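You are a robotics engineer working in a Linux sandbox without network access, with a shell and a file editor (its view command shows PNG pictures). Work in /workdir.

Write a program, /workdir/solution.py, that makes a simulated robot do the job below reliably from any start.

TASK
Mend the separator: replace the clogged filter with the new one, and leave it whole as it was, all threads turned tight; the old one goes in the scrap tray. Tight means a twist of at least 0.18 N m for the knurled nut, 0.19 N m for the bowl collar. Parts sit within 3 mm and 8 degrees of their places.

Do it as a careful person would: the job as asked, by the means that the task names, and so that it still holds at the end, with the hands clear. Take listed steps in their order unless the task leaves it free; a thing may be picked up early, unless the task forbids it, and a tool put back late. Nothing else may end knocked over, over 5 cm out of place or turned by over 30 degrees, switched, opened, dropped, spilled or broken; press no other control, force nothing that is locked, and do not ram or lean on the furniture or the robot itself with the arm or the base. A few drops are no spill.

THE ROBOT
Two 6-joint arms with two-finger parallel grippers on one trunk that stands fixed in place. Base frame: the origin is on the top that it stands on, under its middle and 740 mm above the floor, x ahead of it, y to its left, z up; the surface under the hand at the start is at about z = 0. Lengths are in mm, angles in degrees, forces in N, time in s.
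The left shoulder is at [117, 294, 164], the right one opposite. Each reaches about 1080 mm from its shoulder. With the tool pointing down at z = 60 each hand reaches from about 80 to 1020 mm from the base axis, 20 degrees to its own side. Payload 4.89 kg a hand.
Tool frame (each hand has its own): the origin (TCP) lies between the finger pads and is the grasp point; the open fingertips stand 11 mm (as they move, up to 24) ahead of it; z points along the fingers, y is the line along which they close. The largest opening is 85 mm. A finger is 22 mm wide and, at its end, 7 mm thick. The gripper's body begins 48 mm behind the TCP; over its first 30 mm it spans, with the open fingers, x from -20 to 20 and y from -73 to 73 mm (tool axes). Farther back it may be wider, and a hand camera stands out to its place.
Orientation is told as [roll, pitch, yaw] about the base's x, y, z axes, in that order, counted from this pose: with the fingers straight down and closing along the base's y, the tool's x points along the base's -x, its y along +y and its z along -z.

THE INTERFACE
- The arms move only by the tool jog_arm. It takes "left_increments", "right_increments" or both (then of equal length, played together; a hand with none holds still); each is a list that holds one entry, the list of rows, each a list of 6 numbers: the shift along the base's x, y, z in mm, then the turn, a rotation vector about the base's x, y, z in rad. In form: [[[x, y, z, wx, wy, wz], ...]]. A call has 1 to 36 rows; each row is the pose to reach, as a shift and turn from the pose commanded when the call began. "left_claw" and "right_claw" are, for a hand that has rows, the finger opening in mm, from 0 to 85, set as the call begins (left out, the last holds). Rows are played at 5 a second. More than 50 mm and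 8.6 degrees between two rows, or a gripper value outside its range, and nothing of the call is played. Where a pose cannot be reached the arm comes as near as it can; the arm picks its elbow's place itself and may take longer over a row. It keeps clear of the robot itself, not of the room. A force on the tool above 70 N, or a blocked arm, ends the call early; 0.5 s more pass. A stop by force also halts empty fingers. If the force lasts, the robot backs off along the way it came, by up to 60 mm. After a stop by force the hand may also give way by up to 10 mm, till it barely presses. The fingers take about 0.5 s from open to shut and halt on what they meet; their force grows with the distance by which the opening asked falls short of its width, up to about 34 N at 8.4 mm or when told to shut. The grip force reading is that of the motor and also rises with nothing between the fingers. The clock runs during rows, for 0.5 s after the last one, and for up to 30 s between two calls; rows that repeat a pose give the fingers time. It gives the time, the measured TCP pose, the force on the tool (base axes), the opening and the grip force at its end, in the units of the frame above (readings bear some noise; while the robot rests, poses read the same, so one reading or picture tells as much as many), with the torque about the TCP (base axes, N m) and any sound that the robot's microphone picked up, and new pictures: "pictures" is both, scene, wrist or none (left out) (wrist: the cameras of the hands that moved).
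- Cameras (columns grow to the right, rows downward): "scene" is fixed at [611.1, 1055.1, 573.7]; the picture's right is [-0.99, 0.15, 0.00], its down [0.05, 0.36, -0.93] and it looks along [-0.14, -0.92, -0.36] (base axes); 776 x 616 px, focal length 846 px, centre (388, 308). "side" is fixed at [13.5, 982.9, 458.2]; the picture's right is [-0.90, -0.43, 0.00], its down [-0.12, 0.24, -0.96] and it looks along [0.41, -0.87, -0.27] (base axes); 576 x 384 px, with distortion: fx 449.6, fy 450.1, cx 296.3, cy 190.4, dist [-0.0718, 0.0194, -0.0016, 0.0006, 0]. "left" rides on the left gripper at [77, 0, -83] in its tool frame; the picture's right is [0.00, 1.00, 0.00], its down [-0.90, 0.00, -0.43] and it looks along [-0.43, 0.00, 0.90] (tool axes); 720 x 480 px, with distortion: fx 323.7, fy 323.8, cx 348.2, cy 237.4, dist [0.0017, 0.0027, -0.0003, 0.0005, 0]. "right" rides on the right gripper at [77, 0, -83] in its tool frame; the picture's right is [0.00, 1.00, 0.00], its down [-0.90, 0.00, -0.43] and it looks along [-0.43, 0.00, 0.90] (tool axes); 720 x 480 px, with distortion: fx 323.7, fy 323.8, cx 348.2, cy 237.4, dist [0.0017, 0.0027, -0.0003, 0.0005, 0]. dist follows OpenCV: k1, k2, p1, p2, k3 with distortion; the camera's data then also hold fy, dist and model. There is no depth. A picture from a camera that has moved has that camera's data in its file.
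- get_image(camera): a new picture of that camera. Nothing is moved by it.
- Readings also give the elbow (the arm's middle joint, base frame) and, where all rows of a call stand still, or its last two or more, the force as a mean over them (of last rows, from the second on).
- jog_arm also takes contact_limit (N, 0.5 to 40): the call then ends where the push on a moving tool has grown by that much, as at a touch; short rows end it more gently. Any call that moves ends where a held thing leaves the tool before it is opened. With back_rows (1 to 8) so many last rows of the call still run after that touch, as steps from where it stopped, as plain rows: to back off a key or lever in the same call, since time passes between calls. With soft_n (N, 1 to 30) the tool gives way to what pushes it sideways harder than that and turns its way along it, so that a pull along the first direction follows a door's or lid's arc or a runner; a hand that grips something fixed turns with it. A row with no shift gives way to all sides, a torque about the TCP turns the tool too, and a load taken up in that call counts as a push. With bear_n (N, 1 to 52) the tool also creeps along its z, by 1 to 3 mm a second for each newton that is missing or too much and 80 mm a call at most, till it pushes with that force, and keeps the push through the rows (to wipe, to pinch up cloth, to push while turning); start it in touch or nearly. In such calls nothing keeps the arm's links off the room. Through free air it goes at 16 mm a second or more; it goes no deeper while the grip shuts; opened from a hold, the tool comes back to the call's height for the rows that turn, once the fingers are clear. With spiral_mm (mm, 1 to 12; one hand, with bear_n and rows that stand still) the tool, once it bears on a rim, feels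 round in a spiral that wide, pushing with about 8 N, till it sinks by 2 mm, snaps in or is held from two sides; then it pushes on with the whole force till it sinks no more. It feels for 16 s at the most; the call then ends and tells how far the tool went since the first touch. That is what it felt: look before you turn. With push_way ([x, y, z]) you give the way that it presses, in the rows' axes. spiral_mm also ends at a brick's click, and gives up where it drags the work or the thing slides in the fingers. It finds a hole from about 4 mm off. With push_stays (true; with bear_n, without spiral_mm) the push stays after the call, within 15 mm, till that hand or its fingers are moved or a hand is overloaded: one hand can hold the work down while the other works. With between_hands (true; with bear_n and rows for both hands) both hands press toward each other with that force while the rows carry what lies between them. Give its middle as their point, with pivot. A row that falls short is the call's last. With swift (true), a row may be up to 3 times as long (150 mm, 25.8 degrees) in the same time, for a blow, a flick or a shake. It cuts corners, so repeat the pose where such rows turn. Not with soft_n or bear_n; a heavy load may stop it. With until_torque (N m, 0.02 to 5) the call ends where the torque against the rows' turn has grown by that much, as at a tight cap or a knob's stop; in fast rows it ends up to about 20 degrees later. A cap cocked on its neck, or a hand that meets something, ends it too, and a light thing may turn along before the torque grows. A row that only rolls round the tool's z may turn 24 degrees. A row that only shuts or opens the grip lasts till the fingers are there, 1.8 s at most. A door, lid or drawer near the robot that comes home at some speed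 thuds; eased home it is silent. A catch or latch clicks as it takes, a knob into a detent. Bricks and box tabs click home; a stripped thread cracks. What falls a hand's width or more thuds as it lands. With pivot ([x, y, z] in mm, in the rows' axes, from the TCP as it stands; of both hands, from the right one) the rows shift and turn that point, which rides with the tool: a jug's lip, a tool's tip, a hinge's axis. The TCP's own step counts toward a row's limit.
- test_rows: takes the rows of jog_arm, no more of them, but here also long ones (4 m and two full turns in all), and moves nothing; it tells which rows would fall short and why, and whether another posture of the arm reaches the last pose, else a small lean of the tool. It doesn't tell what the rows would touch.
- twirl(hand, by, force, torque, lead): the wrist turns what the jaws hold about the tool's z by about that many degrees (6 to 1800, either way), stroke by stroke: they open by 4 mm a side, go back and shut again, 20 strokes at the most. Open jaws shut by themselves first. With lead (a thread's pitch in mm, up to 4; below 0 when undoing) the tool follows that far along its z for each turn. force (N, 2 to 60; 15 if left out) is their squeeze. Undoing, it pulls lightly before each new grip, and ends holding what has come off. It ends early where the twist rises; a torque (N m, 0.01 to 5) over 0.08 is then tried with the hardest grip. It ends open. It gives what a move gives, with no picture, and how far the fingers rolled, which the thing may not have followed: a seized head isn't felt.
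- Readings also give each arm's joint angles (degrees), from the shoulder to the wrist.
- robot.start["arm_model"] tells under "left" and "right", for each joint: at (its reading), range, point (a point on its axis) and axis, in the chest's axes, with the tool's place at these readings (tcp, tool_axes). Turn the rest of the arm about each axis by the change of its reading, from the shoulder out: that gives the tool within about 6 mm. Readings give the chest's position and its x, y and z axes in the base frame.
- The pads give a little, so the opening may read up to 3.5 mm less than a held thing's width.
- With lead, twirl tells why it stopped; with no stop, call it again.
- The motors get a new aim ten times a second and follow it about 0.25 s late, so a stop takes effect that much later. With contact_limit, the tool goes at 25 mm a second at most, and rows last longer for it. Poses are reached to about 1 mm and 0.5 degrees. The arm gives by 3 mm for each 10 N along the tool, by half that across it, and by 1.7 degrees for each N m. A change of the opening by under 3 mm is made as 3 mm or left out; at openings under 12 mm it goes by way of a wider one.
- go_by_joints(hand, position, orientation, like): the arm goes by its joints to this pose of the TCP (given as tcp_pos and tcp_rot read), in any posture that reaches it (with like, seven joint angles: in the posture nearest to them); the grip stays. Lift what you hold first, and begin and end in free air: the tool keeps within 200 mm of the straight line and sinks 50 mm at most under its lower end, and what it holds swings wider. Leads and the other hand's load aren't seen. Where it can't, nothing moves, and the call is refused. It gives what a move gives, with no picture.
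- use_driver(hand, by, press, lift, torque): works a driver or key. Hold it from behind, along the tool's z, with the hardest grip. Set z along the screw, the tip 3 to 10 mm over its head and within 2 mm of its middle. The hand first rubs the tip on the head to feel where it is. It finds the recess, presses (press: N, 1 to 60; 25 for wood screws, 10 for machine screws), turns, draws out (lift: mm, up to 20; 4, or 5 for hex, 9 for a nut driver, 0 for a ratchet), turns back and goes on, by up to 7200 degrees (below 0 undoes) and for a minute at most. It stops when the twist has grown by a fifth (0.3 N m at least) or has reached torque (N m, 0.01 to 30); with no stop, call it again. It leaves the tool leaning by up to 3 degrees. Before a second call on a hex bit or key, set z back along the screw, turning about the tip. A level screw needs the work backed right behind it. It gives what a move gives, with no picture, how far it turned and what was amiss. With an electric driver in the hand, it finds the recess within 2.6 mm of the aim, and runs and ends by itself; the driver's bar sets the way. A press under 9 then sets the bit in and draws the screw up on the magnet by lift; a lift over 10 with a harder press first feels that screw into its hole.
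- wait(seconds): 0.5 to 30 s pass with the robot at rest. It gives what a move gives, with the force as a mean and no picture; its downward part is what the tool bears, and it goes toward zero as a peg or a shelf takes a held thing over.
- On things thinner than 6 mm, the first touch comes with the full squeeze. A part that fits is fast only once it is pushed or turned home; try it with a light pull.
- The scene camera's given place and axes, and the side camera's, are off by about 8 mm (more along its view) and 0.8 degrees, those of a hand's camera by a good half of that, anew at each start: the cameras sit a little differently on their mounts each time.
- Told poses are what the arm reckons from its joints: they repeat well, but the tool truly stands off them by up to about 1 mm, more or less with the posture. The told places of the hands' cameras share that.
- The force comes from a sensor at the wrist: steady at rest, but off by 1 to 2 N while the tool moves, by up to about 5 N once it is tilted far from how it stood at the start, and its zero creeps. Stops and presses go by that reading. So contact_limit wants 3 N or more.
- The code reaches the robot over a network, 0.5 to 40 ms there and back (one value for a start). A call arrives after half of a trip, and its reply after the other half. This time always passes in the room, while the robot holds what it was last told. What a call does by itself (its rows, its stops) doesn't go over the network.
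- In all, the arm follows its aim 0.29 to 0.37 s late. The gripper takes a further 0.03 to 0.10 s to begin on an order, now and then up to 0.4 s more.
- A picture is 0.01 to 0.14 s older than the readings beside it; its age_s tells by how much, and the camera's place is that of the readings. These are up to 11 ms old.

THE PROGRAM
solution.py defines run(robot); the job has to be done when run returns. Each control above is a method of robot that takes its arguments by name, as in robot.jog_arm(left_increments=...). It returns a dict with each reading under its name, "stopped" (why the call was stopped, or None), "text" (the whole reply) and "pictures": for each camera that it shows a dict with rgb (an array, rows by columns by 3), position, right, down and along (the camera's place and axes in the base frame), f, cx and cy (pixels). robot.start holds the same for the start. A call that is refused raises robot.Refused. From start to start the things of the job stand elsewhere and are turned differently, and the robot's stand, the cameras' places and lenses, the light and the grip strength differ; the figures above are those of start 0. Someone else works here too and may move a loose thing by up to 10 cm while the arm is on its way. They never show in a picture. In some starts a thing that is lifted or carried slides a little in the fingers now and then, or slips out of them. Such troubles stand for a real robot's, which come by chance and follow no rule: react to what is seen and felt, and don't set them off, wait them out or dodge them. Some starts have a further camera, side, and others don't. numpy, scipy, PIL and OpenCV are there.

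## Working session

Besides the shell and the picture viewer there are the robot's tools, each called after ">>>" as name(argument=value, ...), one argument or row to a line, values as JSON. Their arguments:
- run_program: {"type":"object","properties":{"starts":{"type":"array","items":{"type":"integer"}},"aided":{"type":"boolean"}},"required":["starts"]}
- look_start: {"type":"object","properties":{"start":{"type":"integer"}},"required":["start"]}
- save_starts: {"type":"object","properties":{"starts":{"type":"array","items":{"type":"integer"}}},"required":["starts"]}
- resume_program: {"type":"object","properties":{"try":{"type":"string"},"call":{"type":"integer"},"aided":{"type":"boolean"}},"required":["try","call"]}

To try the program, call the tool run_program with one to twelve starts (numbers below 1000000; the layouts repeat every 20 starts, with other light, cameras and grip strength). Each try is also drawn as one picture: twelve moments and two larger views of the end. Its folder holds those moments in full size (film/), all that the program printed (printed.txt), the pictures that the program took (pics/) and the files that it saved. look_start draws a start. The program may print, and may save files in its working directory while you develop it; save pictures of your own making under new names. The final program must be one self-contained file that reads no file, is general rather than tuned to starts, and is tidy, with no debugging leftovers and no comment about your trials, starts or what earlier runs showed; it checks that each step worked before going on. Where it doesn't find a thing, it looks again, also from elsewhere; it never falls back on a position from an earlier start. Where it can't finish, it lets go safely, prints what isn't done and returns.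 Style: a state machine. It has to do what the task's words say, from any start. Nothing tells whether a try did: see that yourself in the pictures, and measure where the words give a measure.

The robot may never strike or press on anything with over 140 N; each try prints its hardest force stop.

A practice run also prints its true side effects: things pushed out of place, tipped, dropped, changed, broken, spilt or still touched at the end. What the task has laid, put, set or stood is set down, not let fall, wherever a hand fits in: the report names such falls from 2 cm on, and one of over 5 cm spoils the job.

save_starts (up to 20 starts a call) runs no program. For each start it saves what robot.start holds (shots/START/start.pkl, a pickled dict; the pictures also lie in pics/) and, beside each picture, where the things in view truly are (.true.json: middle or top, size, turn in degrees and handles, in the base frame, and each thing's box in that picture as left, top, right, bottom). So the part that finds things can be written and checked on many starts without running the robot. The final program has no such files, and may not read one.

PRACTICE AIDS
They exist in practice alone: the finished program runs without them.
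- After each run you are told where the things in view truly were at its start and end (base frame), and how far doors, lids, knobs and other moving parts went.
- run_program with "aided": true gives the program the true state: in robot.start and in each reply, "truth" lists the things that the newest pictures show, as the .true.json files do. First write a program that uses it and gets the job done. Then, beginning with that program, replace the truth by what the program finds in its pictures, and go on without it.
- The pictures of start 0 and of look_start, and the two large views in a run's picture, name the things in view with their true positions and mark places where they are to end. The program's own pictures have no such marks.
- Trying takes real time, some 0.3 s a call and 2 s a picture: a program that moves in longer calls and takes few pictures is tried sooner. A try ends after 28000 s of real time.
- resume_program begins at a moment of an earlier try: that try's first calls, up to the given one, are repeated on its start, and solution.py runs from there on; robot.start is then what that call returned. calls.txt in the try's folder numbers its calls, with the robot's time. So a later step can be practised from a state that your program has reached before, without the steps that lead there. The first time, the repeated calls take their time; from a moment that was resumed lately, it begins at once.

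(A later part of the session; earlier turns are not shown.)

```bash
cd /workdir && cat src/e_bench.py
```

```text
# ----------------------------------------------------------------------------- bench

LOOKOUTS = [upright(xy, 400.0, yaw) for xy, yaw in
            (((280, 40), 0), ((380, 60), 0), ((300, -100), 0), ((340, 40), 90), ((340, 40), -90))]
STUCK = 3.5             # N: a lifted part that pulls harder is taking the separator along


def put_height(part):
    """Where a part's foot comes to rest when it is slipped over the stem."""
    return part.seat + (NUT_THREAD.rise(NUT_THREAD.travel) if part is NUT else 0.0)


class Bench:
    """What is known of the table, and how the right hand looks at it and moves things on it."""

    def __init__(self, robot):
        self.arm = Arm(robot, "right")
        self.mount, self.gains = np.zeros(6), np.ones(3)
        self.board = self.plate = self.tray = None
        self.stack = {part: part.seat for part in (OLD, BAFFLE, NUT, BOWL)}     # on the stem: height of the foot
        self.loose = {}                             # elsewhere: pose when last seen
        self.held = self.grip = None                # the part in the hand, and its pose in tool axes
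        self.lost = None                            # a part that has slipped and is not yet found

    @property
    def hub(self):
        """The separator's axis."""
        return self.plate.centre

    # Getting about.

    def solids(self, but=None):
        """All that the hand has to keep off."""
        hub, tray, board = self.hub, self.tray, self.board
        found = [post(hub, 2000, 0.0), slab(tray.centre, tray.yaw, tray.size, TRAY_FLOOR_Z),
                 *(slab(box.centre, box.yaw, box.size, box.top) for box in (board, self.plate)),
                 slab(hub, self.plate.yaw, (57, 57), 51), slab(hub, self.plate.yaw, (13, 110), 40),
                 post(hub, 25.5, 68), post(hub, 17, 76), post(hub, 4, STEM_TOP)]
        for quarter in range(4):
            yaw, (length, width) = tray.yaw + 90 * quarter, np.roll(tray.size, quarter)
            found.append(slab(tray.centre + (length / 2 - 2.5) * heading(yaw), yaw, (5, width), tray.top))
        for z in range(15, 290, 15):                # the leaflet that leans behind the board
            centre = board.centre + (board.size[0] / 2 + 34 + (z - 15) / 2.8) * heading(board.yaw)
            found.append(slab(centre, board.yaw, (40, 520), z))
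        stacked = {part: Pose(at(hub, z), UP) for part, z in self.stack.items()}
        for part, pose in {**stacked, **self.loose}.items():
            found += posts_of(part, pose) if part is not but else []
        return np.array(found, float)

    def safe_height(self):
        """The TCP height at which hand and load pass over everything."""
        tops = [STEM_TOP + (self.lost.height if self.lost else 0.0)]
        tops += [z + part.height for part, z in self.stack.items()]
        tops += [pose.point(part.height)[2] for part, pose in self.loose.items()]
        hang = 24.0
        if self.held:
            aslant = self.held.width / 2 if abs(lean_of(self.grip)) > 8 else 0.0
            hang = max(hang, np.linalg.norm(self.grip.foot) + (12 if self.held is BOWL else 2) + aslant)
        return max(tops) + hang + 10

    def route(self, goal):
        """Up, over and down to a tool pose."""
        here, height = self.arm.aim, self.safe_height()
        if apart(here, goal) < 6 and np.abs(here[3:] - goal[3:]).max() < 6:
            return [goal]
        return [raised(pose, height - pose[2]) for pose in (here, goal) if pose[2] < height] + [goal]

    def travel(self, goal, **options):
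        self.arm.move(*self.route(goal), **options)

    def rise(self):
        self.arm.move(raised(self.arm.aim, max(0.0, self.safe_height() - self.arm.aim[2])), step=20.0)

    def choose(self, options, but=None, least=0.5):
        """Of tool poses, the best one that is in reach and leaves the open hand room, or None."""
        solids = self.solids(but)
        rooms = [min(8.0, *(clearance(backed(o.tool, back), o.opening, solids) for back in (0, 25, 50)))
                 for o in options]
        ranked = sorted(zip(rooms, options), key=lambda pair: pair[1].cost - pair[0])
        for option in [option for room, option in ranked if room >= least][:40]:
            route = self.route(option.tool)
            aloft = [pose for pose in self.arm.line(route, 25.0, 15.0) if pose[2] > self.safe_height() - 1]
            if all(clearance(pose, 85.0, solids) > 0 for pose in aloft[2:]) and self.arm.can_reach(route):
                return option
        return None

    def look(self, goal=None):
        if goal is not None:
            self.travel(goal)
        return View(self.arm.picture(), self.mount, self.gains)

    # Finding the separator, the tray and the parts.

    def survey(self):
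        """Find the board, the separator's plate and the tray from above.  Gives the picture."""
        for lookout in LOOKOUTS:
            self.arm.move(raised(self.arm.aim, max(0.0, 300 - self.arm.aim[2])), lookout)
            picture = self.arm.picture()
            self.gains = white_balance(View(picture))
            view = View(picture, self.mount, self.gains)
            board, tray = find_board(view), find_tray(view)
            plate = board and find_plate(view, board)
            if plate and tray:
                self.board, self.plate, self.tray = board, plate, tray
                return view
        raise Trouble("the separator and the scrap tray are not both to be seen")

    def sight_hub(self, view, reach):
        """The pose of what marks the separator's axis at present: drain, nut or the stem's end."""
        stacked = [(part, Pose(at(self.hub, z), UP)) for part, z in self.stack.items()]
        if NUT in self.stack:
            return sight(view, *stacked[-1], reach, stacked[-2:-1] if BOWL in self.stack else [])
        stem = Pose(at(self.hub, 0.0), UP)
        return sight(view, STEM, stem, reach, stacked[-1:] or [(BARE_STEM, stem)])

    def calibrate(self):
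        """Learn how the camera sits on the hand from views of the drain.  True if they agree."""
        views, sightings = [], []
        for offset, z, yaw in (((0, 0), 270, 0), ((50, -60), 205, 0), ((50, 60), 205, 0), ((0, 0), 190, -90),
                               ((0, 0), 190, 180), ((0, 0), 190, 90), ((0, 0), 190, 0)):
            pose = upright(self.hub + offset, z, yaw)
            view = self.look(pose) if self.arm.can_reach([pose]) else None
            drain = view and self.sight_hub(view, 32)
            if drain:
                views.append(view)
                sightings.append(drain)
                self.plate.centre = sightings[0].foot[:2]
        if len(views) < 5:
            return False
        mount, hub, misses = calibrate(views, sightings)
        if np.sort(misses)[4] > 1.2 or misses[-1] > 1.2:
            return False
        self.mount, self.plate.centre = mount, hub
        return True

    def centre_on_hub(self):
        """Measure the separator's axis anew.  Gives the picture."""
        aside = 0.0 if self.held is None else 40.0 if self.held is BOWL else 18.0
        for attempt, yaw in enumerate((0, 90, 0, -90, 0)):
            view = self.look(upright(self.hub + aside * heading(yaw), self.safe_height() + 3, yaw))
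            found = self.sight_hub(view, 14 if attempt == 0 else 30)
            if found:
                moved, self.plate.centre = apart(found.foot, self.hub), found.foot[:2]
                if moved < 2.5:
                    return view
            elif attempt == 1:
                self.survey()
        raise Trouble("the separator is not to be seen")

    def on_stem(self, part):
        """The pose of a part if two pictures show it on the stem, else None."""
        height = self.safe_height() + 3
        return fit_on_stem([self.look(upright(self.hub, height, yaw)) for yaw in (90, 0)], part, self.hub)

    def is_seated(self, part, height):
        """Look whether a part is on the stem at that height, and keep in mind where it is."""
        pose = self.on_stem(part)
        self.stack.pop(part, None)
        self.loose.pop(part, None)
        seated = pose is not None and abs(pose.foot[2] - height) < 3
        if seated:
            self.stack[part], self.plate.centre = height, pose.foot[:2]
        elif pose:
            self.loose[part] = pose
        self.lost = None if pose else part
        return seated

    def floor_at(self, xy):
        for box, z in ((self.tray, TRAY_FLOOR_Z), (self.plate, PLATE_Z), (self.board, BOARD_Z)):
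            if box.depth(xy) > 0:
                return z
        return 0.0

    def viewpoint(self, part, point, yaws):
        """A tool pose over a point, at one of the yaws, from which the camera has a clear view of it."""
        solids, options = self.solids(part), []
        for rank, yaw in enumerate(yaws):
            tool = upright(point, max(self.safe_height(), point[2] + 90), yaw)
            eye = tool[:3] + tool_axes(tool[3:]) @ (77, 0, -83)
            room = distances(point + np.linspace(0.15, 0.8, 12)[:, None] * (eye - point), solids).min()
            options.append(Reach(tool, self.arm.opening, rank / 2 - min(room, 16.0)))
        best = self.choose(options, part)
        return best and best.tool

    def examine(self, part, point):
        """The pose of a part whose middle is near a point, from two sides, or None."""
        views, points, yaws = [], [], [90.0, -90.0, 0.0, 45.0, -45.0, 135.0, 180.0]
        while len(views) < 2:
            tool = self.viewpoint(part, point, yaws)
            if tool is None:
                return None
            view = self.look(tool)
            found = patches(view, part, point[2], np.linalg.norm(PLAN - point[:2], axis=-1) < 55)
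            if not found:
                return None
            point = found[0]
            views.append(view)
            points.append(point)
            yaws = sorted((yaw for yaw in yaws if 60 < abs(yaw - tool[5]) < 200), key=abs)
        point = crossing([view.eye for view in views], points)
        pose = fit_bowl(views, point) if part is BOWL else fit_ring(views, part, point)
        middle = pose.point(part.middle)
        level = fit(views, STOOD_BOWL if part is BOWL else part, Pose(at(middle, self.floor_at(middle)), UP), LEVEL)
        pose = level if level.support > pose.support - 0.1 else pose
        return pose if pose.support > 0.5 and merit(views, part, pose) > 0.7 else None

    def spots(self, view, part):
        """Points where a picture of the table may show a loose part."""
        ahead = (PLAN - self.board.centre) @ heading(self.board.yaw)
        area = (ahead < self.board.size[0] / 2 + 15) & (self.board.depth(PLAN) > -200)
        return patches(view, part, BOARD_Z + part.middle, area)

    def locate(self, part):
        """Find a loose part: where it was last seen, or else anywhere on the table."""
        known = self.loose.get(part)
        pose = known and self.examine(part, known.point(part.middle))
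        for yaw in (0, 90, -90, 180):
            if pose:
                break
            self.loose.pop(part, None)
            view = self.look(upright(self.hub, 360, yaw))
            self.tray = find_tray(view) or self.tray
            pose = next(filter(None, (self.examine(part, point) for point in self.spots(view, part)[:3])), None)
        if not pose:
            raise Trouble(f"the {part.name} is not to be found")
        self.loose[part], self.lost = pose, None
        return pose

    # Taking.

    def close_on(self, part, pose, width):
        """Shut the fingers on a part that has the given pose.  True if they hold it."""
        opening = self.arm.opening
        if not self.arm.shut_fingers(width):
            self.arm.open_fingers(opening)
            return False
        seen = in_tool(pose, self.arm.measured())
        axis = unit(seen.axis * ([0, 1, 0] if abs(seen.axis[1]) > 0.7 else [1, 0, 1]))
        grip = Pose(seen.point(part.height / 2) * [1, 0, 1] - part.height / 2 * axis, axis)
        self.held, self.grip = part, grip.flipped(part) if axis[2] > 0.5 and part is not BOWL else grip
        self.arm.holding = True
        return True

    def let_go(self):
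        self.arm.open_fingers(self.arm.opening + SLACK)
        self.held = self.grip = None

    def check_grip(self, view):
        """Look whether the held part has slid in the fingers, and if so, how it sits now."""
        if abs(lean_of(self.grip)) > 20:
            return None
        tool = self.arm.measured()
        x, y, z = tool_axes(tool[3:]).T
        pose, shape = in_base(self.grip, tool), HUNG_BOWL if self.held is BOWL else self.held
        tries = [fit([view], shape, Pose(pose.foot + aside * x + out * z, pose.axis), ((x, 3.0), (y, 0.5), (z, 3.0)),
                     [(y, 6.0)]) for aside in (0, -5, 5) for out in (0, 5, 10)]
        found = max(tries, key=lambda p: merit([view], self.held, p) - 0.01 * np.linalg.norm(p.foot - pose.foot))
        shift, ray = found.point(shape.middle) - pose.point(shape.middle), unit(pose.point(shape.middle) - view.eye)
        slid = np.hypot(np.linalg.norm(np.cross(shift, ray)) / 1.3, shift @ ray / 4.0) > 1
        if found.support > 0.45 and (slid or np.linalg.norm(found.axis - pose.axis) > 0.1):
            seen = in_tool(found, tool)
            self.grip = Pose(seen.foot * [1, 0, 1], unit(seen.axis * [1, 0, 1]))
        return in_tool(found, tool)

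    def close_in(self, part, pose, grasp):
        """Feel the last way to a grasp and shut the fingers.  True if they hold the part."""
        start = self.arm.aim
        self.arm.feel(grasp.tool, 6.0, 4.0)
        if np.linalg.norm(self.arm.aim[:3] - grasp.tool[:3]) < 3 and self.close_on(part, pose, grasp.width):
            return True
        self.arm.move(start, step=15.0)
        return False

    def take_off(self, part):
        """Lift the topmost part off the separator.  False if it is still fast on it."""
        if self.held is not part:
            self.centre_on_hub()
            pose = Pose(at(self.hub, self.stack[part]), UP)
            grasp = Reach(upright(self.hub, pose.point(part.grip)[2]), part.width + SLACK, 0.0, part.width)
            self.travel(upright(self.hub, self.safe_height()), claw=grasp.opening)
            if not self.close_in(part, pose, grasp):
                self.is_seated(part, put_height(part))
                raise Trouble(f"the {part.name} cannot be gripped")
        seat = self.arm.aim
        self.arm.play([raised(seat, height) for height in (2, 4, 6, 6, 6, 6)])
        if self.arm.load > STUCK:
            self.arm.play([raised(seat, height) for height in (4, 2, 0)])
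            self.let_go()
            self.rise()
            return False
        del self.stack[part]
        self.rise()
        return True

    def pick_up(self, part):
        """Take a loose part from wherever it is."""
        failed, last = [], None
        for _ in range(6):
            pose = self.locate(part)
            fresh = [g for g in grasps(part, pose) if all(np.abs(g.tool[3:] - f.tool[3:]).max() > 20 for f in failed)]
            grasp = self.choose(fresh, part)
            if grasp is None:
                raise Trouble(f"the hand has no room at the {part.name}")
            self.travel(backed(grasp.tool, part.height - part.grip + 45), claw=grasp.opening)
            found = sight(self.look(), part, pose, 12)
            if found is None and (last is None or apart(last.foot, pose.foot) > 3):
                last = pose
                continue
            grasp.tool[:3] += (found or pose).foot - pose.foot
            if self.close_in(part, found or pose, grasp):
                del self.loose[part]
                self.arm.move(raised(self.arm.aim, 20), step=10.0)
                return
            failed.append(grasp)
        raise Trouble(f"the {part.name} cannot be picked up")

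    def fetch(self, part):
        """Get a part into the hand.  False if it is still fast on the separator."""
        if part in self.stack:
            return self.take_off(part)
        if self.held is not part:
            self.pick_up(part)
        return True

    # Placing.

    def held_pose(self):
        return in_base(self.grip, self.arm.measured())

    def lower(self, point, yaw):
        """Rest the held part on a point and let go.  False if it met something higher up."""
        part = self.held
        self.check_grip(self.look(resting(part, self.grip, point + 26 * UP, yaw)))
        if not self.arm.feel(resting(part, self.grip, point + 6 * UP, yaw), 5.0, 4.0):
            self.arm.feel(resting(part, self.grip, point - 10 * UP, yaw), 4.0, 1.5)
        pose = self.held_pose()
        above = pose.base(part)[2] - point[2]
        if above > 11:
            return False
        self.let_go()
        self.loose[part] = Pose(pose.foot - above * UP, pose.axis)
        self.arm.move(backed(self.arm.aim, part.height - part.grip + 45), step=15.0)
        if sight(self.look(), part, self.loose[part], 14) is None:
            self.locate(part)
        return True

    def room_at(self, point, least):
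        """The yaw at which the hand can best rest its load on a point, or None."""
        options = [Reach(resting(self.held, self.grip, point, yaw), self.arm.opening + SLACK, abs(yaw) / 100)
                   for yaw in (0.0, 90.0, -90.0, 45.0, -45.0, 135.0, 180.0)]
        best = self.choose(options, self.held, least)
        return best and best.tool[5]

    def set_aside(self):
        """Set the held part down on a clear place of the board."""
        part = self.held
        radius, wanted = (29.0, 55.0) if part is BOWL else (part.radius, 32.0)
        grid = PLAN[::4, ::4].reshape(-1, 2)
        grid = np.c_[grid, np.full(len(grid), BOARD_Z)][self.board.depth(grid) > radius + 20]
        solids = self.solids(part)
        solids = solids[solids[:, 6] > BOARD_Z]
        room = (distances(grid, solids) - 25 * (solids[:, 6] > 90)).min(1) - radius
        liking = np.minimum(room, wanted) - 0.2 * np.linalg.norm(grid[:, :2] - self.hub, axis=1)
        for _ in range(12):
            point = grid[liking.argmax()]
            liking[np.linalg.norm(grid - point, axis=1) < 35] -= 1e3
            yaw = self.room_at(point, 7.0)
            if yaw is None:
                continue
            view = self.look(upright(point[:2] + 45 * heading(yaw), self.safe_height(), yaw))
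            if is_bare(view, self.board, point[:2], radius + 12) and self.lower(point, yaw):
                return
        raise Trouble(f"there is no room for the {part.name}")

    def sink(self, deepest, enough):
        """Feel straight down, again after each touch that lets it on.  True if the foot got low enough."""
        for _ in range(6):
            before = self.held_pose().foot[2]
            self.arm.feel(raised(self.arm.aim, deepest - before), 5.0, 2.0)
            now = self.held_pose().foot[2]
            if now < enough or before - now < 0.7:
                break
        return now < enough

    def put_on(self):
        """Slip the held part over the stem and let go."""
        part = self.held
        hover = STEM_TOP + (13 if part is BOWL else 3)
        for offset in (0.0, 0.0, 1.3, -1.3, 2.4, -2.4):
            self.check_grip(self.centre_on_hub())
            xy = self.hub + [offset, 0]
            self.arm.move(resting(part, self.grip, at(xy, hover + 3), 0.0), step=15.0)
            self.arm.rest()
            self.arm.aim = self.arm.measured()
            self.arm.move(resting(part, self.grip, at(xy, hover), 0.0))
            if self.sink(put_height(part) - 5, put_height(part) + 2.5):
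                self.let_go()
                self.stack[part] = put_height(part)
                self.rise()
                return
            self.rise()
        raise Trouble(f"the {part.name} does not go on")
```

```bash
cd /workdir && cat src/f_job.py dev/debug.py dev/drops.py dev/vis.py dev/pv.py dev/dr.py
```

```text
# ------------------------------------------------------------------------------- job

class Job(Bench):
    """The state machine.  Each state does one step, checks it and names the next."""

    STEPS = ("prepare", "undo_collar", "remove_bowl", "undo_nut", "remove_nut", "remove_baffle", "scrap_filter",
             "fit_filter", "fit_baffle", "fit_nut", "tighten_nut", "fit_bowl", "tighten_collar", "inspect")
    PATIENCE = 7            # times that a state may be entered

    def __init__(self, robot):
        super().__init__(robot)
        self.idle_arm = Arm(robot, "left")
        self.undone = {COLLAR_THREAD: 0.0, NUT_THREAD: 0.0}     # degrees from tight
        self.step = self.STEPS[0]                               # where the job goes on after a mishap

    # Threads.

    def on_thread(self, thread, yaw, turned=0.0):
        return thread.pose(self.hub, yaw, self.undone[thread] + turned)

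    def grasp_thread(self, thread, yaw):
        """Come in along the fingers to a threaded part."""
        if thread is NUT_THREAD:
            self.stack[NUT] = NUT.seat + thread.rise(self.undone[thread])
        self.centre_on_hub()
        pose = self.on_thread(thread, yaw)
        self.travel(backed(pose, 70 if thread.tilt else 25), claw=thread.width + SLACK)
        if self.arm.feel(pose, 8.0, 5.0):
            raise Trouble(f"the hand cannot get at the {thread.name}")

    def leave_thread(self, thread):
        self.arm.open_fingers(thread.width + SLACK)
        self.arm.move(backed(self.arm.aim, 70 if thread.tilt else 25), step=20.0)

    def squeeze(self, thread):
        if not self.arm.shut_fingers(thread.width):
            raise Trouble(f"the fingers do not hold the {thread.name}")

    def yaws_to(self, thread, end):
        start = self.arm.aim[5]
        return np.linspace(start, end, int(np.ceil(abs(end - start) / thread.stride)) + 1)[1:]

    def stroke(self, thread, end, lead=0.0, **options):
        """Turn to a yaw, following the thread's pitch `lead` degrees ahead.  False if it was stopped."""
        start = self.arm.aim[5]
        poses = [self.on_thread(thread, yaw, yaw - start + lead) for yaw in self.yaws_to(thread, end)]
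        finished = self.arm.play(poses, **options)
        self.undone[thread] += self.arm.aim[5] - start
        return finished

    def swing_back(self, thread, end):
        self.arm.open_fingers(thread.width + 12)
        self.arm.play([self.on_thread(thread, yaw) for yaw in self.yaws_to(thread, end)])

    def comes_free(self):
        """Pull lightly: a part that is off its thread follows without resisting."""
        pose = self.arm.aim
        for height in (2.0, 5.0):
            self.arm.play([raised(pose, height - 1)] + [raised(pose, height)] * 4)
            free = self.arm.load < STUCK
            if not free:
                break
        self.arm.play([raised(pose, height / 2), pose])
        return free

    def unscrew(self, thread):
        """Undo a threaded part; it ends free and in the fingers."""
        low, high = thread.sweep
        self.grasp_thread(thread, low)
        limit = self.undone[thread] + 2 * thread.travel
        while self.undone[thread] < limit:
            self.swing_back(thread, low)
            self.squeeze(thread)
            self.stroke(thread, high)
            if self.undone[thread] >= thread.travel and self.comes_free():
                self.undone[thread] = thread.travel
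                return
        raise Trouble(f"the {thread.name} does not come undone")

    def idle_twist(self, thread):
        """What the torque sensor reads along a stroke with the fingers open, as (yaws, N m)."""
        low, high = thread.sweep
        yaws = np.arange(low, high + 1, 12.0) if thread.tilt else [low]
        readings = []
        for yaw in yaws:
            self.arm.move(self.on_thread(thread, yaw))
            readings.append(self.arm.twist_at(self.arm.aim, self.hub))
        return yaws, readings

    def screw_down(self, thread):
        """Run a threaded part down and tighten it.  Gives the twist that it has taken, N m."""
        low, high = thread.sweep
        self.grasp_thread(thread, low)
        idle = self.idle_twist(thread)
        peak, strained, calm = 0.0, 0.0, np.inf
        while self.undone[thread] > -thread.travel:
            self.swing_back(thread, high)
            self.squeeze(thread)
            twist = 0.0
            while self.arm.aim[5] > low + 1 and twist < thread.goal:
                yaw = self.arm.aim[5]
                brisk = self.undone[thread] - 110 if thread.hard_seat else np.inf
                if calm > 40 and brisk > 10:
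                    if not self.stroke(thread, max(low, yaw - brisk), -120.0, until_torque=thread.watch):
                        calm = 0.0
                    continue
                if thread.hard_seat:
                    step = 2.0 if twist > thread.goal / 2 else 4.0 if self.undone[thread] < 25 else 8.0
                else:
                    step = 4.0
                step = min(step, yaw - low)
                self.undone[thread] -= step
                loaded = self.arm.twist_at(self.on_thread(thread, yaw - step), self.hub)
                twist = loaded - np.interp(yaw - step, *idle)
                calm = calm + step if twist < thread.goal / 4 else 0.0
                strained, peak = (strained + step, max(peak, twist)) if calm < 20 else (0.0, 0.0)
                if not thread.hard_seat and strained > 70 and peak > thread.needed * (1.35 if strained < 200 else 1.1):
                    return peak                     # the pads slip on it
            if twist >= thread.goal:
                self.arm.open_fingers(thread.width + 12)
                twist = loaded - self.arm.twist_at(self.arm.aim, self.hub)
                if twist > (thread.needed + thread.goal) / 2:
                    return twist
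        raise Trouble(f"the {thread.name} does not get tight")

    # The steps.

    def prepare(self):
        """Park the left hand, find everything and calibrate the camera."""
        self.idle_arm.move(raised(self.idle_arm.aim, max(0.0, 400 - self.idle_arm.aim[2])), upright((380, 780), 400))
        view = self.survey()
        if not self.calibrate():
            raise Trouble("the camera cannot be calibrated on the separator")
        view.remount(self.mount)
        self.board, self.tray = find_board(view) or self.board, find_tray(view) or self.tray
        for point in self.spots(view, NEW)[:1]:
            self.loose[NEW] = Pose(at(point, BOARD_Z), UP)
        return "undo_collar"

    def undo_collar(self):
        self.unscrew(COLLAR_THREAD)
        self.leave_thread(COLLAR_THREAD)
        return "remove_bowl"

    def remove_bowl(self):
        if not self.fetch(BOWL):
            return "undo_collar"
        self.set_aside()
        return "undo_nut"

    def undo_nut(self):
        self.unscrew(NUT_THREAD)
        self.stack[NUT] = put_height(NUT)
        self.close_on(NUT, Pose(at(self.hub, put_height(NUT)), UP), NUT.width)
        return "remove_nut"

    def remove_nut(self):
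        if not self.fetch(NUT):
            return "undo_nut"
        self.set_aside()
        return "remove_baffle"

    def remove_baffle(self):
        if not self.fetch(BAFFLE):
            raise Trouble("the baffle disc is stuck")
        self.set_aside()
        return "scrap_filter"

    def find_tray_again(self):
        tray = find_tray(self.look(upright(self.tray.centre + [50, 0], max(200.0, self.safe_height()))))
        if tray:
            self.tray = tray
        else:
            self.survey()

    def is_scrapped(self):
        return OLD in self.loose and self.tray.depth(self.loose[OLD].base(OLD)) > 12

    def scrap_filter(self):
        if not self.fetch(OLD):
            raise Trouble("the clogged filter is stuck")
        self.find_tray_again()
        point = at(self.tray.centre, TRAY_FLOOR_Z)
        yaw = self.room_at(point, 0.5)
        if yaw is None or not self.lower(point, yaw):
            raise Trouble("the clogged filter cannot be set in the tray")
        if not self.is_scrapped():
            return "scrap_filter"
        return "inspect" if BOWL in self.stack else "fit_filter"

    def fit_part(self, part):
        """Put a part on the stem.  True if it is then seen in its place."""
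        if part not in self.stack:
            self.fetch(part)
            if abs(lean_of(self.grip)) > 8:
                self.set_aside()
                return False
            self.put_on()
        return self.is_seated(part, put_height(part))

    def fit_filter(self):
        return "fit_baffle" if self.fit_part(NEW) else "fit_filter"

    def fit_baffle(self):
        return "fit_nut" if self.fit_part(BAFFLE) else "fit_baffle"

    def fit_nut(self):
        self.undone[NUT_THREAD] = NUT_THREAD.travel
        return "tighten_nut" if self.fit_part(NUT) else "fit_nut"

    def tighten(self, thread, part):
        """Screw a thread home and see that `part` is then on its seat; if not, undo it again."""
        twist = self.screw_down(thread)
        self.leave_thread(thread)
        pose = self.on_stem(part)
        if pose and abs(pose.foot[2] - part.seat) < 2.5 and self.undone[thread] < thread.travel / 4:
            self.stack[part] = part.seat
            print(f"The {thread.name} is tight at {twist:.2f} N m.")
            return True
        self.unscrew(thread)
        self.leave_thread(thread)
        return False

    def tighten_nut(self):
        return "fit_bowl" if self.tighten(NUT_THREAD, NUT) else "fit_nut"

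    def fit_bowl(self):
        self.undone[COLLAR_THREAD] = COLLAR_THREAD.travel
        return "tighten_collar" if self.fit_part(BOWL) else "fit_bowl"

    def tighten_collar(self):
        return "inspect" if self.tighten(COLLAR_THREAD, BOWL) else "fit_bowl"

    def inspect(self):
        """See that the old filter is still in the tray, and clear the hand."""
        self.find_tray_again()
        self.locate(OLD)
        if not self.is_scrapped():
            return "scrap_filter"
        self.travel(upright(self.hub, 320))
        print("The separator is mended and the clogged filter is in the scrap tray.")
        return "done"

    # Mishaps.

    def find_dropped(self):
        """A part has slipped from the fingers: see whether it has come down on the stem."""
        part = self.lost = self.held
        self.held = self.grip = None
        self.stack.pop(part, None)
        self.arm.open_fingers(part.width + SLACK)
        self.rise()
        self.arm.robot.wait(seconds=2.0)
        self.is_seated(part, put_height(part))
        return self.step

    def back_off(self):
        """Free the hand, so that the step can begin again."""
        if self.held and self.held not in self.stack:
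            self.set_aside()
        self.withdraw()
        return self.step

    def withdraw(self):
        self.let_go()
        self.arm.move(backed(self.arm.aim, 70), step=20.0)

    def rest_load(self):
        """Lower what the hand holds on to whatever is below it, and let go."""
        if self.held:
            self.arm.feel(raised(self.arm.aim, -self.held_pose().base(self.held)[2] - 5), 4.0, 3.0)
        self.withdraw()

    def give_up(self):
        for way_out in (self.back_off, self.rest_load):
            try:
                way_out()
                break
            except (Trouble, Dropped, self.arm.robot.Refused) as trouble:
                print(f"While letting go: {trouble}")
                self.arm.holding = False
        print("Not done:", ", ".join(self.STEPS[self.STEPS.index(self.step):]).replace("_", " "))
        return "done"

    def run(self):
        state, visits = self.step, Counter()
        while state != "done":
            visits[state] += 1
            self.step = state if state in self.STEPS else self.step
            try:
                state = getattr(self, state if visits[state] <= self.PATIENCE else "give_up")()
            except Dropped as slip:
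                print(f"In {state}: {slip}")
                state = "find_dropped"
            except (Trouble, self.arm.robot.Refused) as trouble:
                print(f"In {state}: {trouble}")
                state = "back_off"


def run(robot):
    Job(robot).run()


# ---- practice logging
import functools, time as _time, zlib
np.set_printoptions(precision=1, suppress=True, linewidth=200)
_N = [0, 0]; _LOG = open('log.txt', 'w'); _TRUTH = {}
def _log(*a):
    print(f'{_N[0]}/{_N[1]}', *a, file=_LOG, flush=True)
def _fmt(v):
    if isinstance(v, Pose): return f"P({v.foot} t{v.tilt:.1f} ax{np.round(v.axis[:2]*57.3,1)} s{v.support:.2f})"
    if isinstance(v, (Part, Thread)): return v.name
    if isinstance(v, Reach): return f"G({v.tool} c{v.cost:.0f})"
    if isinstance(v, View): return 'view'
    if isinstance(v, (tuple, list)): return '(' + ' '.join(map(_fmt, v)) + ')'
    if isinstance(v, float): return f"{v:.2f}"
    return str(v)
class _Spy:
    def __init__(s, r): s._r = r; s.start = r.start; s.Refused = r.Refused; s.seen = {}
    def __getattr__(s, n):
        def f(**k):
            o = getattr(s._r, n)(**k); _N[0] += 1
            if n == 'test_rows': return o
            _N[1] += 'right' in (o.get('pictures') or {})
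            h = 'left' if 'left_increments' in k else 'right'
            heard = [l for l in o['text'].split('\n') if 'heard' in l]
            st = o.get('stopped') or ''
            if st or heard: _log('   !', o.get('clock'), 'touch' if 'force on the tool changed' in st else st.replace('(right hand): ', '')[:90], *heard, o.get(h + '_tcp_pos'), o.get(h + '_ft_force'), o.get(h + '_grip_width'))
            if o.get('pictures') and o.get('truth'):
                for t in o['truth']:
                    if 'centre' not in t: continue
                    _TRUTH[t['name']] = t
                    now = (t['centre'], t['tilt']); old = s.seen.get(t['name'])
                    if old is None or np.abs(np.subtract(now[0], old[0])).max() > 1.5 or abs(now[1] - old[1]) > 1.5:
                        if old is not None or t['name'] in ('new filter', 'separator head', 'scrap tray'): _log('   T', t['name'], now, 'yaw', t['yaw'], 'tcp', o.get(h + '_tcp_pos'))
                        s.seen[t['name']] = now
            return o
        return f
def _wrap(cls, name, after=None):
    g = getattr(cls, name)
    @functools.wraps(g)
    def f(self, *a, **k):
        if name in _STATES: _log('==', name, self.arm.reply['clock'])
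        try: r = g(self, *a, **k)
        except Trouble as e:
            if name in _STATES: _log('   TROUBLE', e)
            raise
        if name not in _STATES: _log('  ', name, _fmt(a), '->', _fmt(r), after(self) if after else '')
        return r
    setattr(cls, name, f)
_STATES = Job.STEPS + ('find_dropped', 'back_off', 'give_up')
_TW = []
_twist_at = Arm.twist_at
def _tw_at(self, pose, hub):
    r = _twist_at(self, pose, hub); _TW.append(f"{pose[5]:.0f}:{r:.2f}"); return r
Arm.twist_at = _tw_at
_load = Arm.load.fget
def _ld(self):
    r = _load(self); _LD.append(round(float(r), 1)); return r
_LD = []; Arm.load = property(_ld)
def _pop(l, n=14):
    r = f"n{len(l)} " + ' '.join(map(str, l[-n:])); l.clear(); return r
#HOOKS
for _n in _STATES: _wrap(Job, _n)
for _n, _a in dict(calibrate=lambda s: f"{s.hub} mount {s.mount.round(5).tolist()} gains {s.gains.round(3).tolist()}", centre_on_hub=lambda s: s.hub, examine=None,
                   close_in=lambda s: f"w{s.arm.opening} {_fmt(s.grip)}", check_grip=lambda s: s.grip.foot, lower=None, sink=lambda s: f"{s.held_pose().foot[2]:.1f}", take_off=lambda s: _pop(_LD),
                   comes_free=lambda s: _pop(_LD), idle_twist=lambda s: _pop(_TW, 0)[:4], screw_down=lambda s: _fmt(list(s.undone.values())) + _pop(_TW), on_stem=None).items():
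    _wrap(Job, _n, _a)
_bare = is_bare
def is_bare(view, board, xy, radius):
    r = _bare(view, board, xy, radius)
    if not r: _log('   not bare', xy)
    return r
_run = run
def run(robot):
    _run(_Spy(robot))
_CHANCE = {'remove_bowl': .6, 'remove_nut': .7, 'remove_baffle': .7, 'scrap_filter': .6, 'fit_filter': .9, 'fit_baffle': .2, 'fit_nut': .2, 'fit_bowl': .2}
Job.PATIENCE = 9
def _maybe_drop(self):
    if not hasattr(self, '_rng'):
        self._rng = np.random.default_rng(zlib.crc32(self.arm.robot.start['pictures']['right']['rgb'].tobytes())); self._did = set()
    rng = self._rng
    if self.step in self._did or not self.held or self.held in self.stack: return
    self._did.add(self.step)
    if rng.random() > _CHANCE.get(self.step, 0): return
    way = heading(rng.uniform(0, 360)); far = rng.uniform(0, 150 if self.held is BOWL else 105)
    xy = self.hub + far * way; xy[0] = min(xy[0], self.hub[0] + 105)
    pose = np.r_[xy, self.safe_height() + 2, rng.normal(0, 3, 2), 0.0]
    self.travel(pose)
    go = np.r_[way * rng.choice([-1, 1]), np.zeros(4)]
    _log('   DROP', self.held.name, xy - self.hub)
    self.arm.holding = False
    self.arm.play([pose + go * k for k in (30, 45, 45)], claw=self.held.width + 15)
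    raise Dropped('let go on purpose')
def _hook(name):
    g = getattr(Job, name)
    def f(self, *a, **k):
        _maybe_drop(self); return g(self, *a, **k)
    setattr(Job, name, f)
for _n in ('set_aside', 'put_on', 'find_tray_again'): _hook(_n)
_NEXT = {'remove_bowl': ('undo_nut', BOWL, 'separator bowl'), 'remove_nut': ('remove_baffle', NUT, 'knurled nut'), 'remove_baffle': ('scrap_filter', BAFFLE, 'baffle disc'), 'scrap_filter': ('fit_filter', OLD, 'clogged filter'),
         'fit_filter': (None, NEW, 'new filter'), 'fit_baffle': (None, BAFFLE, 'baffle disc'), 'fit_nut': (None, NUT, 'knurled nut'), 'fit_bowl': (None, BOWL, 'separator bowl')}
_back_off = Job.back_off
def _bo(self):
    r = _back_off(self); n = self.__dict__.setdefault('_fails', Counter()); n[self.step] += 1
    if n[self.step] < 2 or self.step not in _NEXT: return r
    nxt, part, name = _NEXT[self.step]; c = np.array(_TRUTH[name]['centre'])
    _log('   SKIP', name, _TRUTH[name]['centre'], _TRUTH[name]['tilt'], _TRUTH[name]['yaw'])
    for yaw in (90, -90, 0):
        p = upright(c, max(self.safe_height(), c[2] + 130), yaw)
        if self.arm.can_reach(self.route(p)) and clearance(p, 85, self.solids()) > 5: self.look(p)
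    self.lost = None; self.loose[part] = Pose(at(c, c[2] - part.height / 2), UP)
    return nxt if nxt and (part is not BOWL or apart(c, self.hub) > 45) else 'done'
Job.back_off = _bo
import sys,pickle,glob,types,json
import numpy as np,cv2
def load(*parts):
    m=types.ModuleType('sol'); sys.modules['sol']=m
    src=''.join(open(f).read() for f in sorted(glob.glob('/workdir/src/*.py')))
    exec(compile(src,'sol','exec'),m.__dict__); return m
def png(f):
    d=json.load(open(f[:-4]+'.json')); d['rgb']=cv2.imread(f)[:,:,::-1].copy(); return d
def draw(S,view,items,half=50,size=240,centre=None):
    part,pose=items[0]
    c=view.project(pose.point(part.middle)) if centre is None else np.array(centre,float)
    k=size/(2*half)
    M=np.float32([[k,0,size/2-k*c[0]],[0,k,size/2-k*c[1]]])
    im=cv2.warpAffine(view.picture['rgb'],M,(size,size),flags=cv2.INTER_CUBIC)
    for part,pose in items:
        for p in view.project(S.outline(part,pose,view.eye)[0]):
            q=(p-c)*k+size/2; cv2.circle(im,(int(q[0]*8),int(q[1]*8)),8,(255,0,255),-1,cv2.LINE_AA,3)
    return im
def sheet(ims,cols,out='/workdir/v.png'):
    ims=list(ims)
    while len(ims)%cols: ims.append(ims[0]*0)
    cv2.imwrite(out,np.vstack([np.hstack(ims[i:i+cols]) for i in range(0,len(ims),cols)])[:,:,::-1])
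def runview(S,run,n):
    import re
    log=open(f'/workdir/runs/{run}/log.txt').read()
    m=re.findall(r'mount (\[.*?\]) gains (\[.*?\])',log)[-1]
    p=png(sorted(glob.glob(f'/workdir/runs/{run}/pics/*_right.png'),key=lambda f:int(f.split('/')[-1].split('_')[0]))[n])
    v=S.View(p,np.array(eval(m[0])),eval(m[1]))
    # told tool pose from the camera's told pose
    C=np.array([[0,-0.9028,-0.4301],[1,0,0],[0,-0.4301,0.9028]])
    v.tool_axes=v.told_axes@C.T
    v.tcp=np.array(p['position'])-v.tool_axes@np.array([77,0,-83.])
    return v
# pv.py cols size run:index[:u,v,half] ...
from vis import *
cols,size=int(sys.argv[1]),int(sys.argv[2]); ims=[]
for a in sys.argv[3:]:
    q=a.split(':'); run=q[0].replace('s','_start')
    f=sorted(glob.glob(f'/workdir/runs/{run}/pics/*_right.png'),key=lambda f:int(f.split('/')[-1].split('_')[0]))[int(q[1])]
    im=cv2.imread(f)[:,:,::-1]
    u,v,h=map(float,q[2].split(',')) if len(q)>2 else (350,200,200)
    k=size/(2*h); im=cv2.warpAffine(im,np.float32([[k,0,size/2-k*u],[0,k,size/2-k*v]]),(size,size),flags=cv2.INTER_AREA if k<1 else cv2.INTER_CUBIC)
    cv2.putText(im,':'.join(q[:2]),(4,14),0,.5,(255,255,0),1); ims.append(im)
sheet(ims,cols)
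import sys,re,glob
for f in sorted(glob.glob(f'/workdir/runs/{sys.argv[1]}_*/log.txt'),key=lambda f:int(re.findall(r'start(\d+)',f)[0])):
    L=open(f).read().split('\n'); hub=[float(x) for x in re.search(r'calibrate.*?\[(.*?)\]',' '.join(L))[1].split()]
    for i,l in enumerate(L):
        m=re.search(r'DROP (.*?) \[(.*)\]',l)
        if not m: continue
        name={'bowl':'separator bowl'}.get(m[1],m[1]); t=None; out=[]
        for k in L[i+1:]:
            if 'DROP' in k or ('==' in k and k.split()[2] not in ('find_dropped','back_off') and out and out[0]!=k.split()[2]): break
            if '==' in k and k.split()[2] not in ('find_dropped','back_off') and not out: out.append(k.split()[2])
            if 'TROUBLE' in k and len(out)<3: out.append(k.split('TROUBLE')[1][:34])
            q=re.search(r'T '+name+r' \(\[(.*?)\], (\S+)\)',k)
            if q and t is None: c=eval(q[1]); t=(round(c[0]-hub[0]),round(c[1]-hub[1]),c[2],q[2])
        print(f.split('/')[-2][4:],l.split()[0],m[1][:7],m[2],'->',t,*out[1:])
```

```bash
cd /workdir && python3 dev/dr.py 017; grep -n "fit_filter" -m1 runs/017_start7/log.txt; awk '/== fit_filter/{f=1} f' runs/017_start7/log.txt | cut -c1-220 | head -70
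```

```text
start0 78/9 bowl -129.   -69.1 -> (-130, -3, 31.0, '97')
start0 212/23 knurled -66.4  33.1 -> (-104, 22, 14.0, '180')
start0 252/33 baffle   66.6 -39.3 -> (96, -48, 13.0, '180')
start0 292/43 clogged 31.  56.3 -> (39, 99, 21.0, '90')
start0 346/58 new fil   8.3 -18.5 -> (41, -68, 36.0, '180')  the separator is not to be seen  the new filter does not go on
start1 78/9 bowl -17.1 -21.1 -> (-87, -76, 44.0, '138')  the bowl is not to be found  the bowl is not to be found
start1 312/69 knurled 3.5 2.3 -> (38, 15, 36.0, '127')  there is no room for the knurled   there is no room for the knurled 
start2 169/21 clogged -22.8  -8.6 -> (-136, -70, 22.0, '0')
start2 214/33 new fil  11.8 -80.6 -> (-2, -99, 21.0, '90')
start2 412/68 bowl  -45.5 -113.2 -> (-43, -108, 54.0, '0')  the bowl is not to be found  the bowl is not to be found
start3 135/13 knurled  28.1 -32.4 -> (152, -111, 10.0, '161')  the hand has no room at the knurl  the knurled nut is not to be foun
start3 202/33 baffle   0.6 13.  -> (-56, 165, 13.0, '0')
start4 78/9 bowl -28.2 100.4 -> (-23, 110, 54.0, '0')  the bowl is not to be found
start4 256/50 knurled  28.3 -10.3 -> (70, -12, 14.0, '0')
start4 296/60 baffle  -70.6 -13.8 -> (-74, -16, 13.0, '0')
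start4 336/70 clogged 28.9 49.3 -> (22, 43, 36.0, '0')
start4 381/82 new fil 58.8 35.4 -> (153, 89, 17.0, '110')  the hand has no room at the new f  the new filter is not to be found
start5 78/9 bowl  -6.1 -55.4 -> (-23, -133, 32.0, '98')  the hand has no room at the bowl  the bowl is not to be found
start5 317/71 knurled  0.1 -0.  -> (-22, -143, 26.0, '60')  the hand has no room at the knurl  the hand has no room at the knurl
start5 360/82 baffle  -80.6 -42.2 -> (-75, 24, 24.0, '90')  the right arm cannot reach a pose  the right arm cannot reach a pose
start7 76/8 bowl 5.6 0.6 -> (78, -12, 38.0, '119')  the bowl is not to be found  the bowl is not to be found
start7 326/74 baffle  -57.6 -47.7 -> (-62, -44, 22.0, '47')
start7 368/84 clogged 36.2 75.  -> (60, 1104, -727.0, '90')  the clogged filter is not to be f  the clogged filter is not to be f
start7 574/123 new fil -72.3  33.3 -> (-74, 32, 22.0, '0')  the separator is not to be seen  the new filter does not go on
start8 78/9 bowl -18.  115.7 -> (-23, 118, 54.0, '0')
start8 190/30 knurled  5.1 23.5 -> (150, 171, 10.0, '22')  the hand has no room at the knurl  the knurled nut is not to be foun
start8 294/60 new fil 2.1 5.5 -> (151, -62, 14.0, '90')  the hand has no room at the new f  the new filter is not to be found
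start10 135/13 knurled  -2.7 -21.8 -> (81, -108, 14.0, '0')
start10 175/23 baffle   -7.5 -11.6 -> (19, 56, 27.0, '180')
start10 215/33 clogged -8.9 64.7 -> (-26, 72, 36.0, '0')
start13 76/8 bowl 105.   24.1 -> (103, 23, 54.0, '0')
start13 188/29 knurled -55.1   4.4 -> (-46, 6, 36.0, '90')
start13 245/44 baffle  -24.7  12.8 -> (-76, 32, 13.0, '0')
start13 285/54 clogged  5.  18.6 -> (162, 148, 13.0, '90')  the hand has no room at the clogg  the clogged filter is not to be f
start13 387/81 new fil -20.5 -96.2 -> (9, -99, 21.0, '90')  the right arm cannot reach a pose  the right arm cannot reach a pose
start15 78/9 bowl -56.8 -63.4 -> (-68, -79, 61.0, '36')
start15 224/42 knurled   9.9 -24.8 -> (85, -108, 14.0, '180')
start15 264/52 baffle  55.5 61.3 -> (89, 61, 13.0, '180')  the baffle disc is not to be foun  the baffle disc is not to be foun
start15 448/98 new fil 0.7 0.1 -> (57, -154, 21.0, '90')
start17 76/8 bowl 18.8 82.  -> (6, 150, 31.0, '97')  the bowl is not to be found  the bowl is not to be found
start17 305/70 knurled 36.6 38.1 -> (40, 37, 28.0, '0')
start17 347/80 baffle  -25.   25.9 -> (-265, 289, 16.0, '90')  the baffle disc is not to be foun  the baffle disc is not to be foun
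start17 520/124 clogged 12.7 70.6 -> (31, 73, 36.0, '0')
start17 576/139 new fil 96.7 -8.8 -> (66, -156, 21.0, '90')  there is no room for the new filt  there is no room for the new filt
122:561/120 == fit_filter 984.8
561/120 == fit_filter 984.8
567/122    examine (new filter [192.   32.   22.5]) -> P([192.6  32.9   8. ] t0.0 ax[0. 0.] s0.94) 
572/123    close_in (new filter P([192.3  32.9   8. ] t0.0 ax[0. 0.] s0.96) G([192.3  32.9  39.    0.   -0.    0. ] c0)) -> True w26.0 P([ 0.1  0.  31.2] t179.9 ax[0.1 0. ] s0.00)
574/123    DROP new filter [-72.3  33.3]
575/123    ! 1007.8  heard: thud [176.8, 96.8, 171.9] [-0.6, -0.4, -1.1] 40.8
575/123 == find_dropped 1007.8
580/124    T new filter ([217.0, 77.0, 22.0], 0) yaw 153.0 tcp [290.0, 44.8, 191.9]
582/125    on_stem (new filter) -> None 
582/125 == fit_filter 1022.1
590/128    examine (new filter [220.   78.   22.5]) -> P([218.   76.5   8. ] t0.0 ax[0. 0.] s0.98) 
595/129    close_in (new filter P([217.9  76.8   8. ] t0.0 ax[0. 0.] s0.96) G([217.9  76.8  39.    0.   -0.    0. ] c0)) -> True w26.0 P([ 0.1  0.  30.6] t179.9 ax[-0.1  0. ] s0.00)
598/130    T new filter ([308.0, 45.0, 156.0], 0) yaw 153.0 tcp [308.3, 44.4, 172.4]
600/131    T new filter ([284.0, 63.0, 156.0], 0) yaw -117.0 tcp [284.7, 62.5, 172.8]
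602/132    T new filter ([306.0, 46.0, 156.0], 0) yaw 153.0 tcp [306.3, 45.9, 172.5]
604/133    T new filter ([285.0, 27.0, 156.0], 0) yaw 63.0 tcp [285.8, 26.4, 172.3]
606/134    T new filter ([306.0, 44.0, 156.0], 0) yaw 153.0 tcp [306.7, 43.8, 172.7]
606/134    TROUBLE the separator is not to be seen
606/134 == back_off 1068.0
609/135    T new filter ([229.0, 32.0, 153.0], 0) yaw 153.0 tcp [229.3, 31.9, 169.4]
611/136    T new filter ([183.0, 32.0, 48.0], 0) yaw 153.0 tcp [183.7, 32.1, 65.0]
611/136    check_grip (view) -> P([ 0.2 -0.  30.9] t179.2 ax[-0.8 -0. ] s0.75) [ 0.1  0.  30.6]
613/136    ! 1078.9 touch [183.9, 32.5, 38.6] [-0.8, -0.1, 0.6] 26.0
616/137    T new filter ([183.0, 33.0, 22.0], 0) yaw 153.0 tcp [183.6, 32.3, 80.6]
616/137    lower ([184.  32.   8.] 0.00) -> True 
618/137 == fit_filter 1086.6
624/139    examine (new filter [183.8  32.5  22.5]) -> P([183.7  32.3   8. ] t0.0 ax[0. 0.] s0.97) 
629/140    close_in (new filter P([183.4  32.4   8. ] t0.0 ax[0. 0.] s0.96) G([183.4  32.4  39.    0.   -0.    0. ] c0)) -> True w26.0 P([-0.1  0.  30.5] t180.0 ax[ 0. -0.] s0.00)
632/141    T new filter ([302.0, 45.0, 156.0], 0) yaw 153.0 tcp [302.2, 44.8, 172.1]
632/141    centre_on_hub () -> view [284.6  44.8]
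632/141    check_grip (view) -> P([-0.4  0.  30.9] t178.7 ax[-1.3  0. ] s0.78) [-0.1  0.  30.5]
636/141    ! 1115.7 touch [284.3, 44.8, 157.5] [-0.8, 0.1, 0.3] 26.0
637/141    ! 1116.9 touch [284.3, 44.8, 157.5] [-0.8, 0.3, 0.2] 26.0
637/141    sink (71.00 78.50) -> False 127.0
640/142    centre_on_hub () -> view [284.6  44.6]
640/142    check_grip (view) -> P([-0.4 -0.1 30.9] t178.7 ax[-1.3  0. ] s0.78) [-0.1  0.  30.5]
644/142    ! 1125.9 touch [284.4, 45.0, 157.2] [-0.8, -0.1, 0.4] 26.0
645/142    ! 1127.1 touch [284.4, 45.0, 157.2] [-0.6, -0.3, 0.3] 26.0
645/142    sink (71.00 78.50) -> False 126.7
648/143    centre_on_hub () -> view [284.8  44.4]
648/143    check_grip (view) -> P([-0.5 -0.1 30.8] t178.8 ax[-1.2  0. ] s0.78) [-0.1  0.  30.5]
652/143    ! 1136.0 touch [286.4, 44.8, 157.3] [-0.6, 0.0, 0.2] 26.0
653/143    ! 1137.2 touch [286.4, 44.8, 157.3] [-0.6, 0.1, -0.1] 26.0
653/143    sink (71.00 78.50) -> False 126.8
656/144    centre_on_hub () -> view [284.7  44.8]
656/144    check_grip (view) -> P([-0.2  0.1 31. ] t178.8 ax[-1.2 -0. ] s0.79) [-0.1  0.  30.5]
660/144    ! 1146.1 touch [283.5, 45.4, 157.3] [-0.5, 0.1, 0.1] 26.0
661/144    ! 1147.3 touch [283.5, 45.4, 157.3] [-0.4, 0.3, -0.1] 26.0
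661/144    sink (71.00 78.50) -> False 126.8
664/145    centre_on_hub () -> view [284.6  44.8]
664/145    check_grip (view) -> P([-0.4  0.2 31.2] t178.9 ax[-1.1  0. ] s0.78) [-0.1  0.  30.5]
668/145    ! 1156.3 touch [285.8, 45.1, 157.4] [-1.3, 0.0, 0.0] 26.0
669/145    ! 1157.5 touch [285.8, 45.1, 157.4] [-1.1, 0.1, -0.2] 26.0
669/145    sink (71.00 78.50) -> False 126.9
672/146    centre_on_hub () -> view [284.8  44.5]
672/146    check_grip (view) -> P([-0.7 -0.2 30.5] t178.9 ax[-1.1  0. ] s0.78) [-0.1  0.  30.5]
676/146    ! 1166.4 touch [282.2, 44.3, 157.0] [-0.5, 0.3, 0.7] 26.0
677/146    ! 1167.6 touch [282.2, 44.3, 157.0] [-0.5, 0.5, 0.8] 26.0
677/146    sink (71.00 78.50) -> False 126.5
678/146    TROUBLE the new filter does not go on
678/146 == back_off 1168.7
681/147    T new filter ([229.0, 32.0, 153.0], 0) yaw 153.0 tcp [229.0, 31.9, 169.3]
683/148    T new filter ([184.0, 32.0, 49.0], 0) yaw 153.0 tcp [184.3, 32.0, 64.9]
683/148    check_grip (view) -> P([-0.4 -0.  30.5] t180.0 ax[-0. -0.] s0.70) [-0.1  0.  30.5]
685/148    ! 1179.5 touch [183.6, 32.3, 38.2] [-0.2, 0.0, -0.5] 26.0
688/149    T new filter ([183.0, 32.0, 22.0], 0) yaw 153.0 tcp [183.4, 32.3, 80.7]
688/149    lower ([184.  32.   8.] 0.00) -> True 
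690/149    SKIP new filter [183.0, 32.0, 22.0] 0 153.0
```

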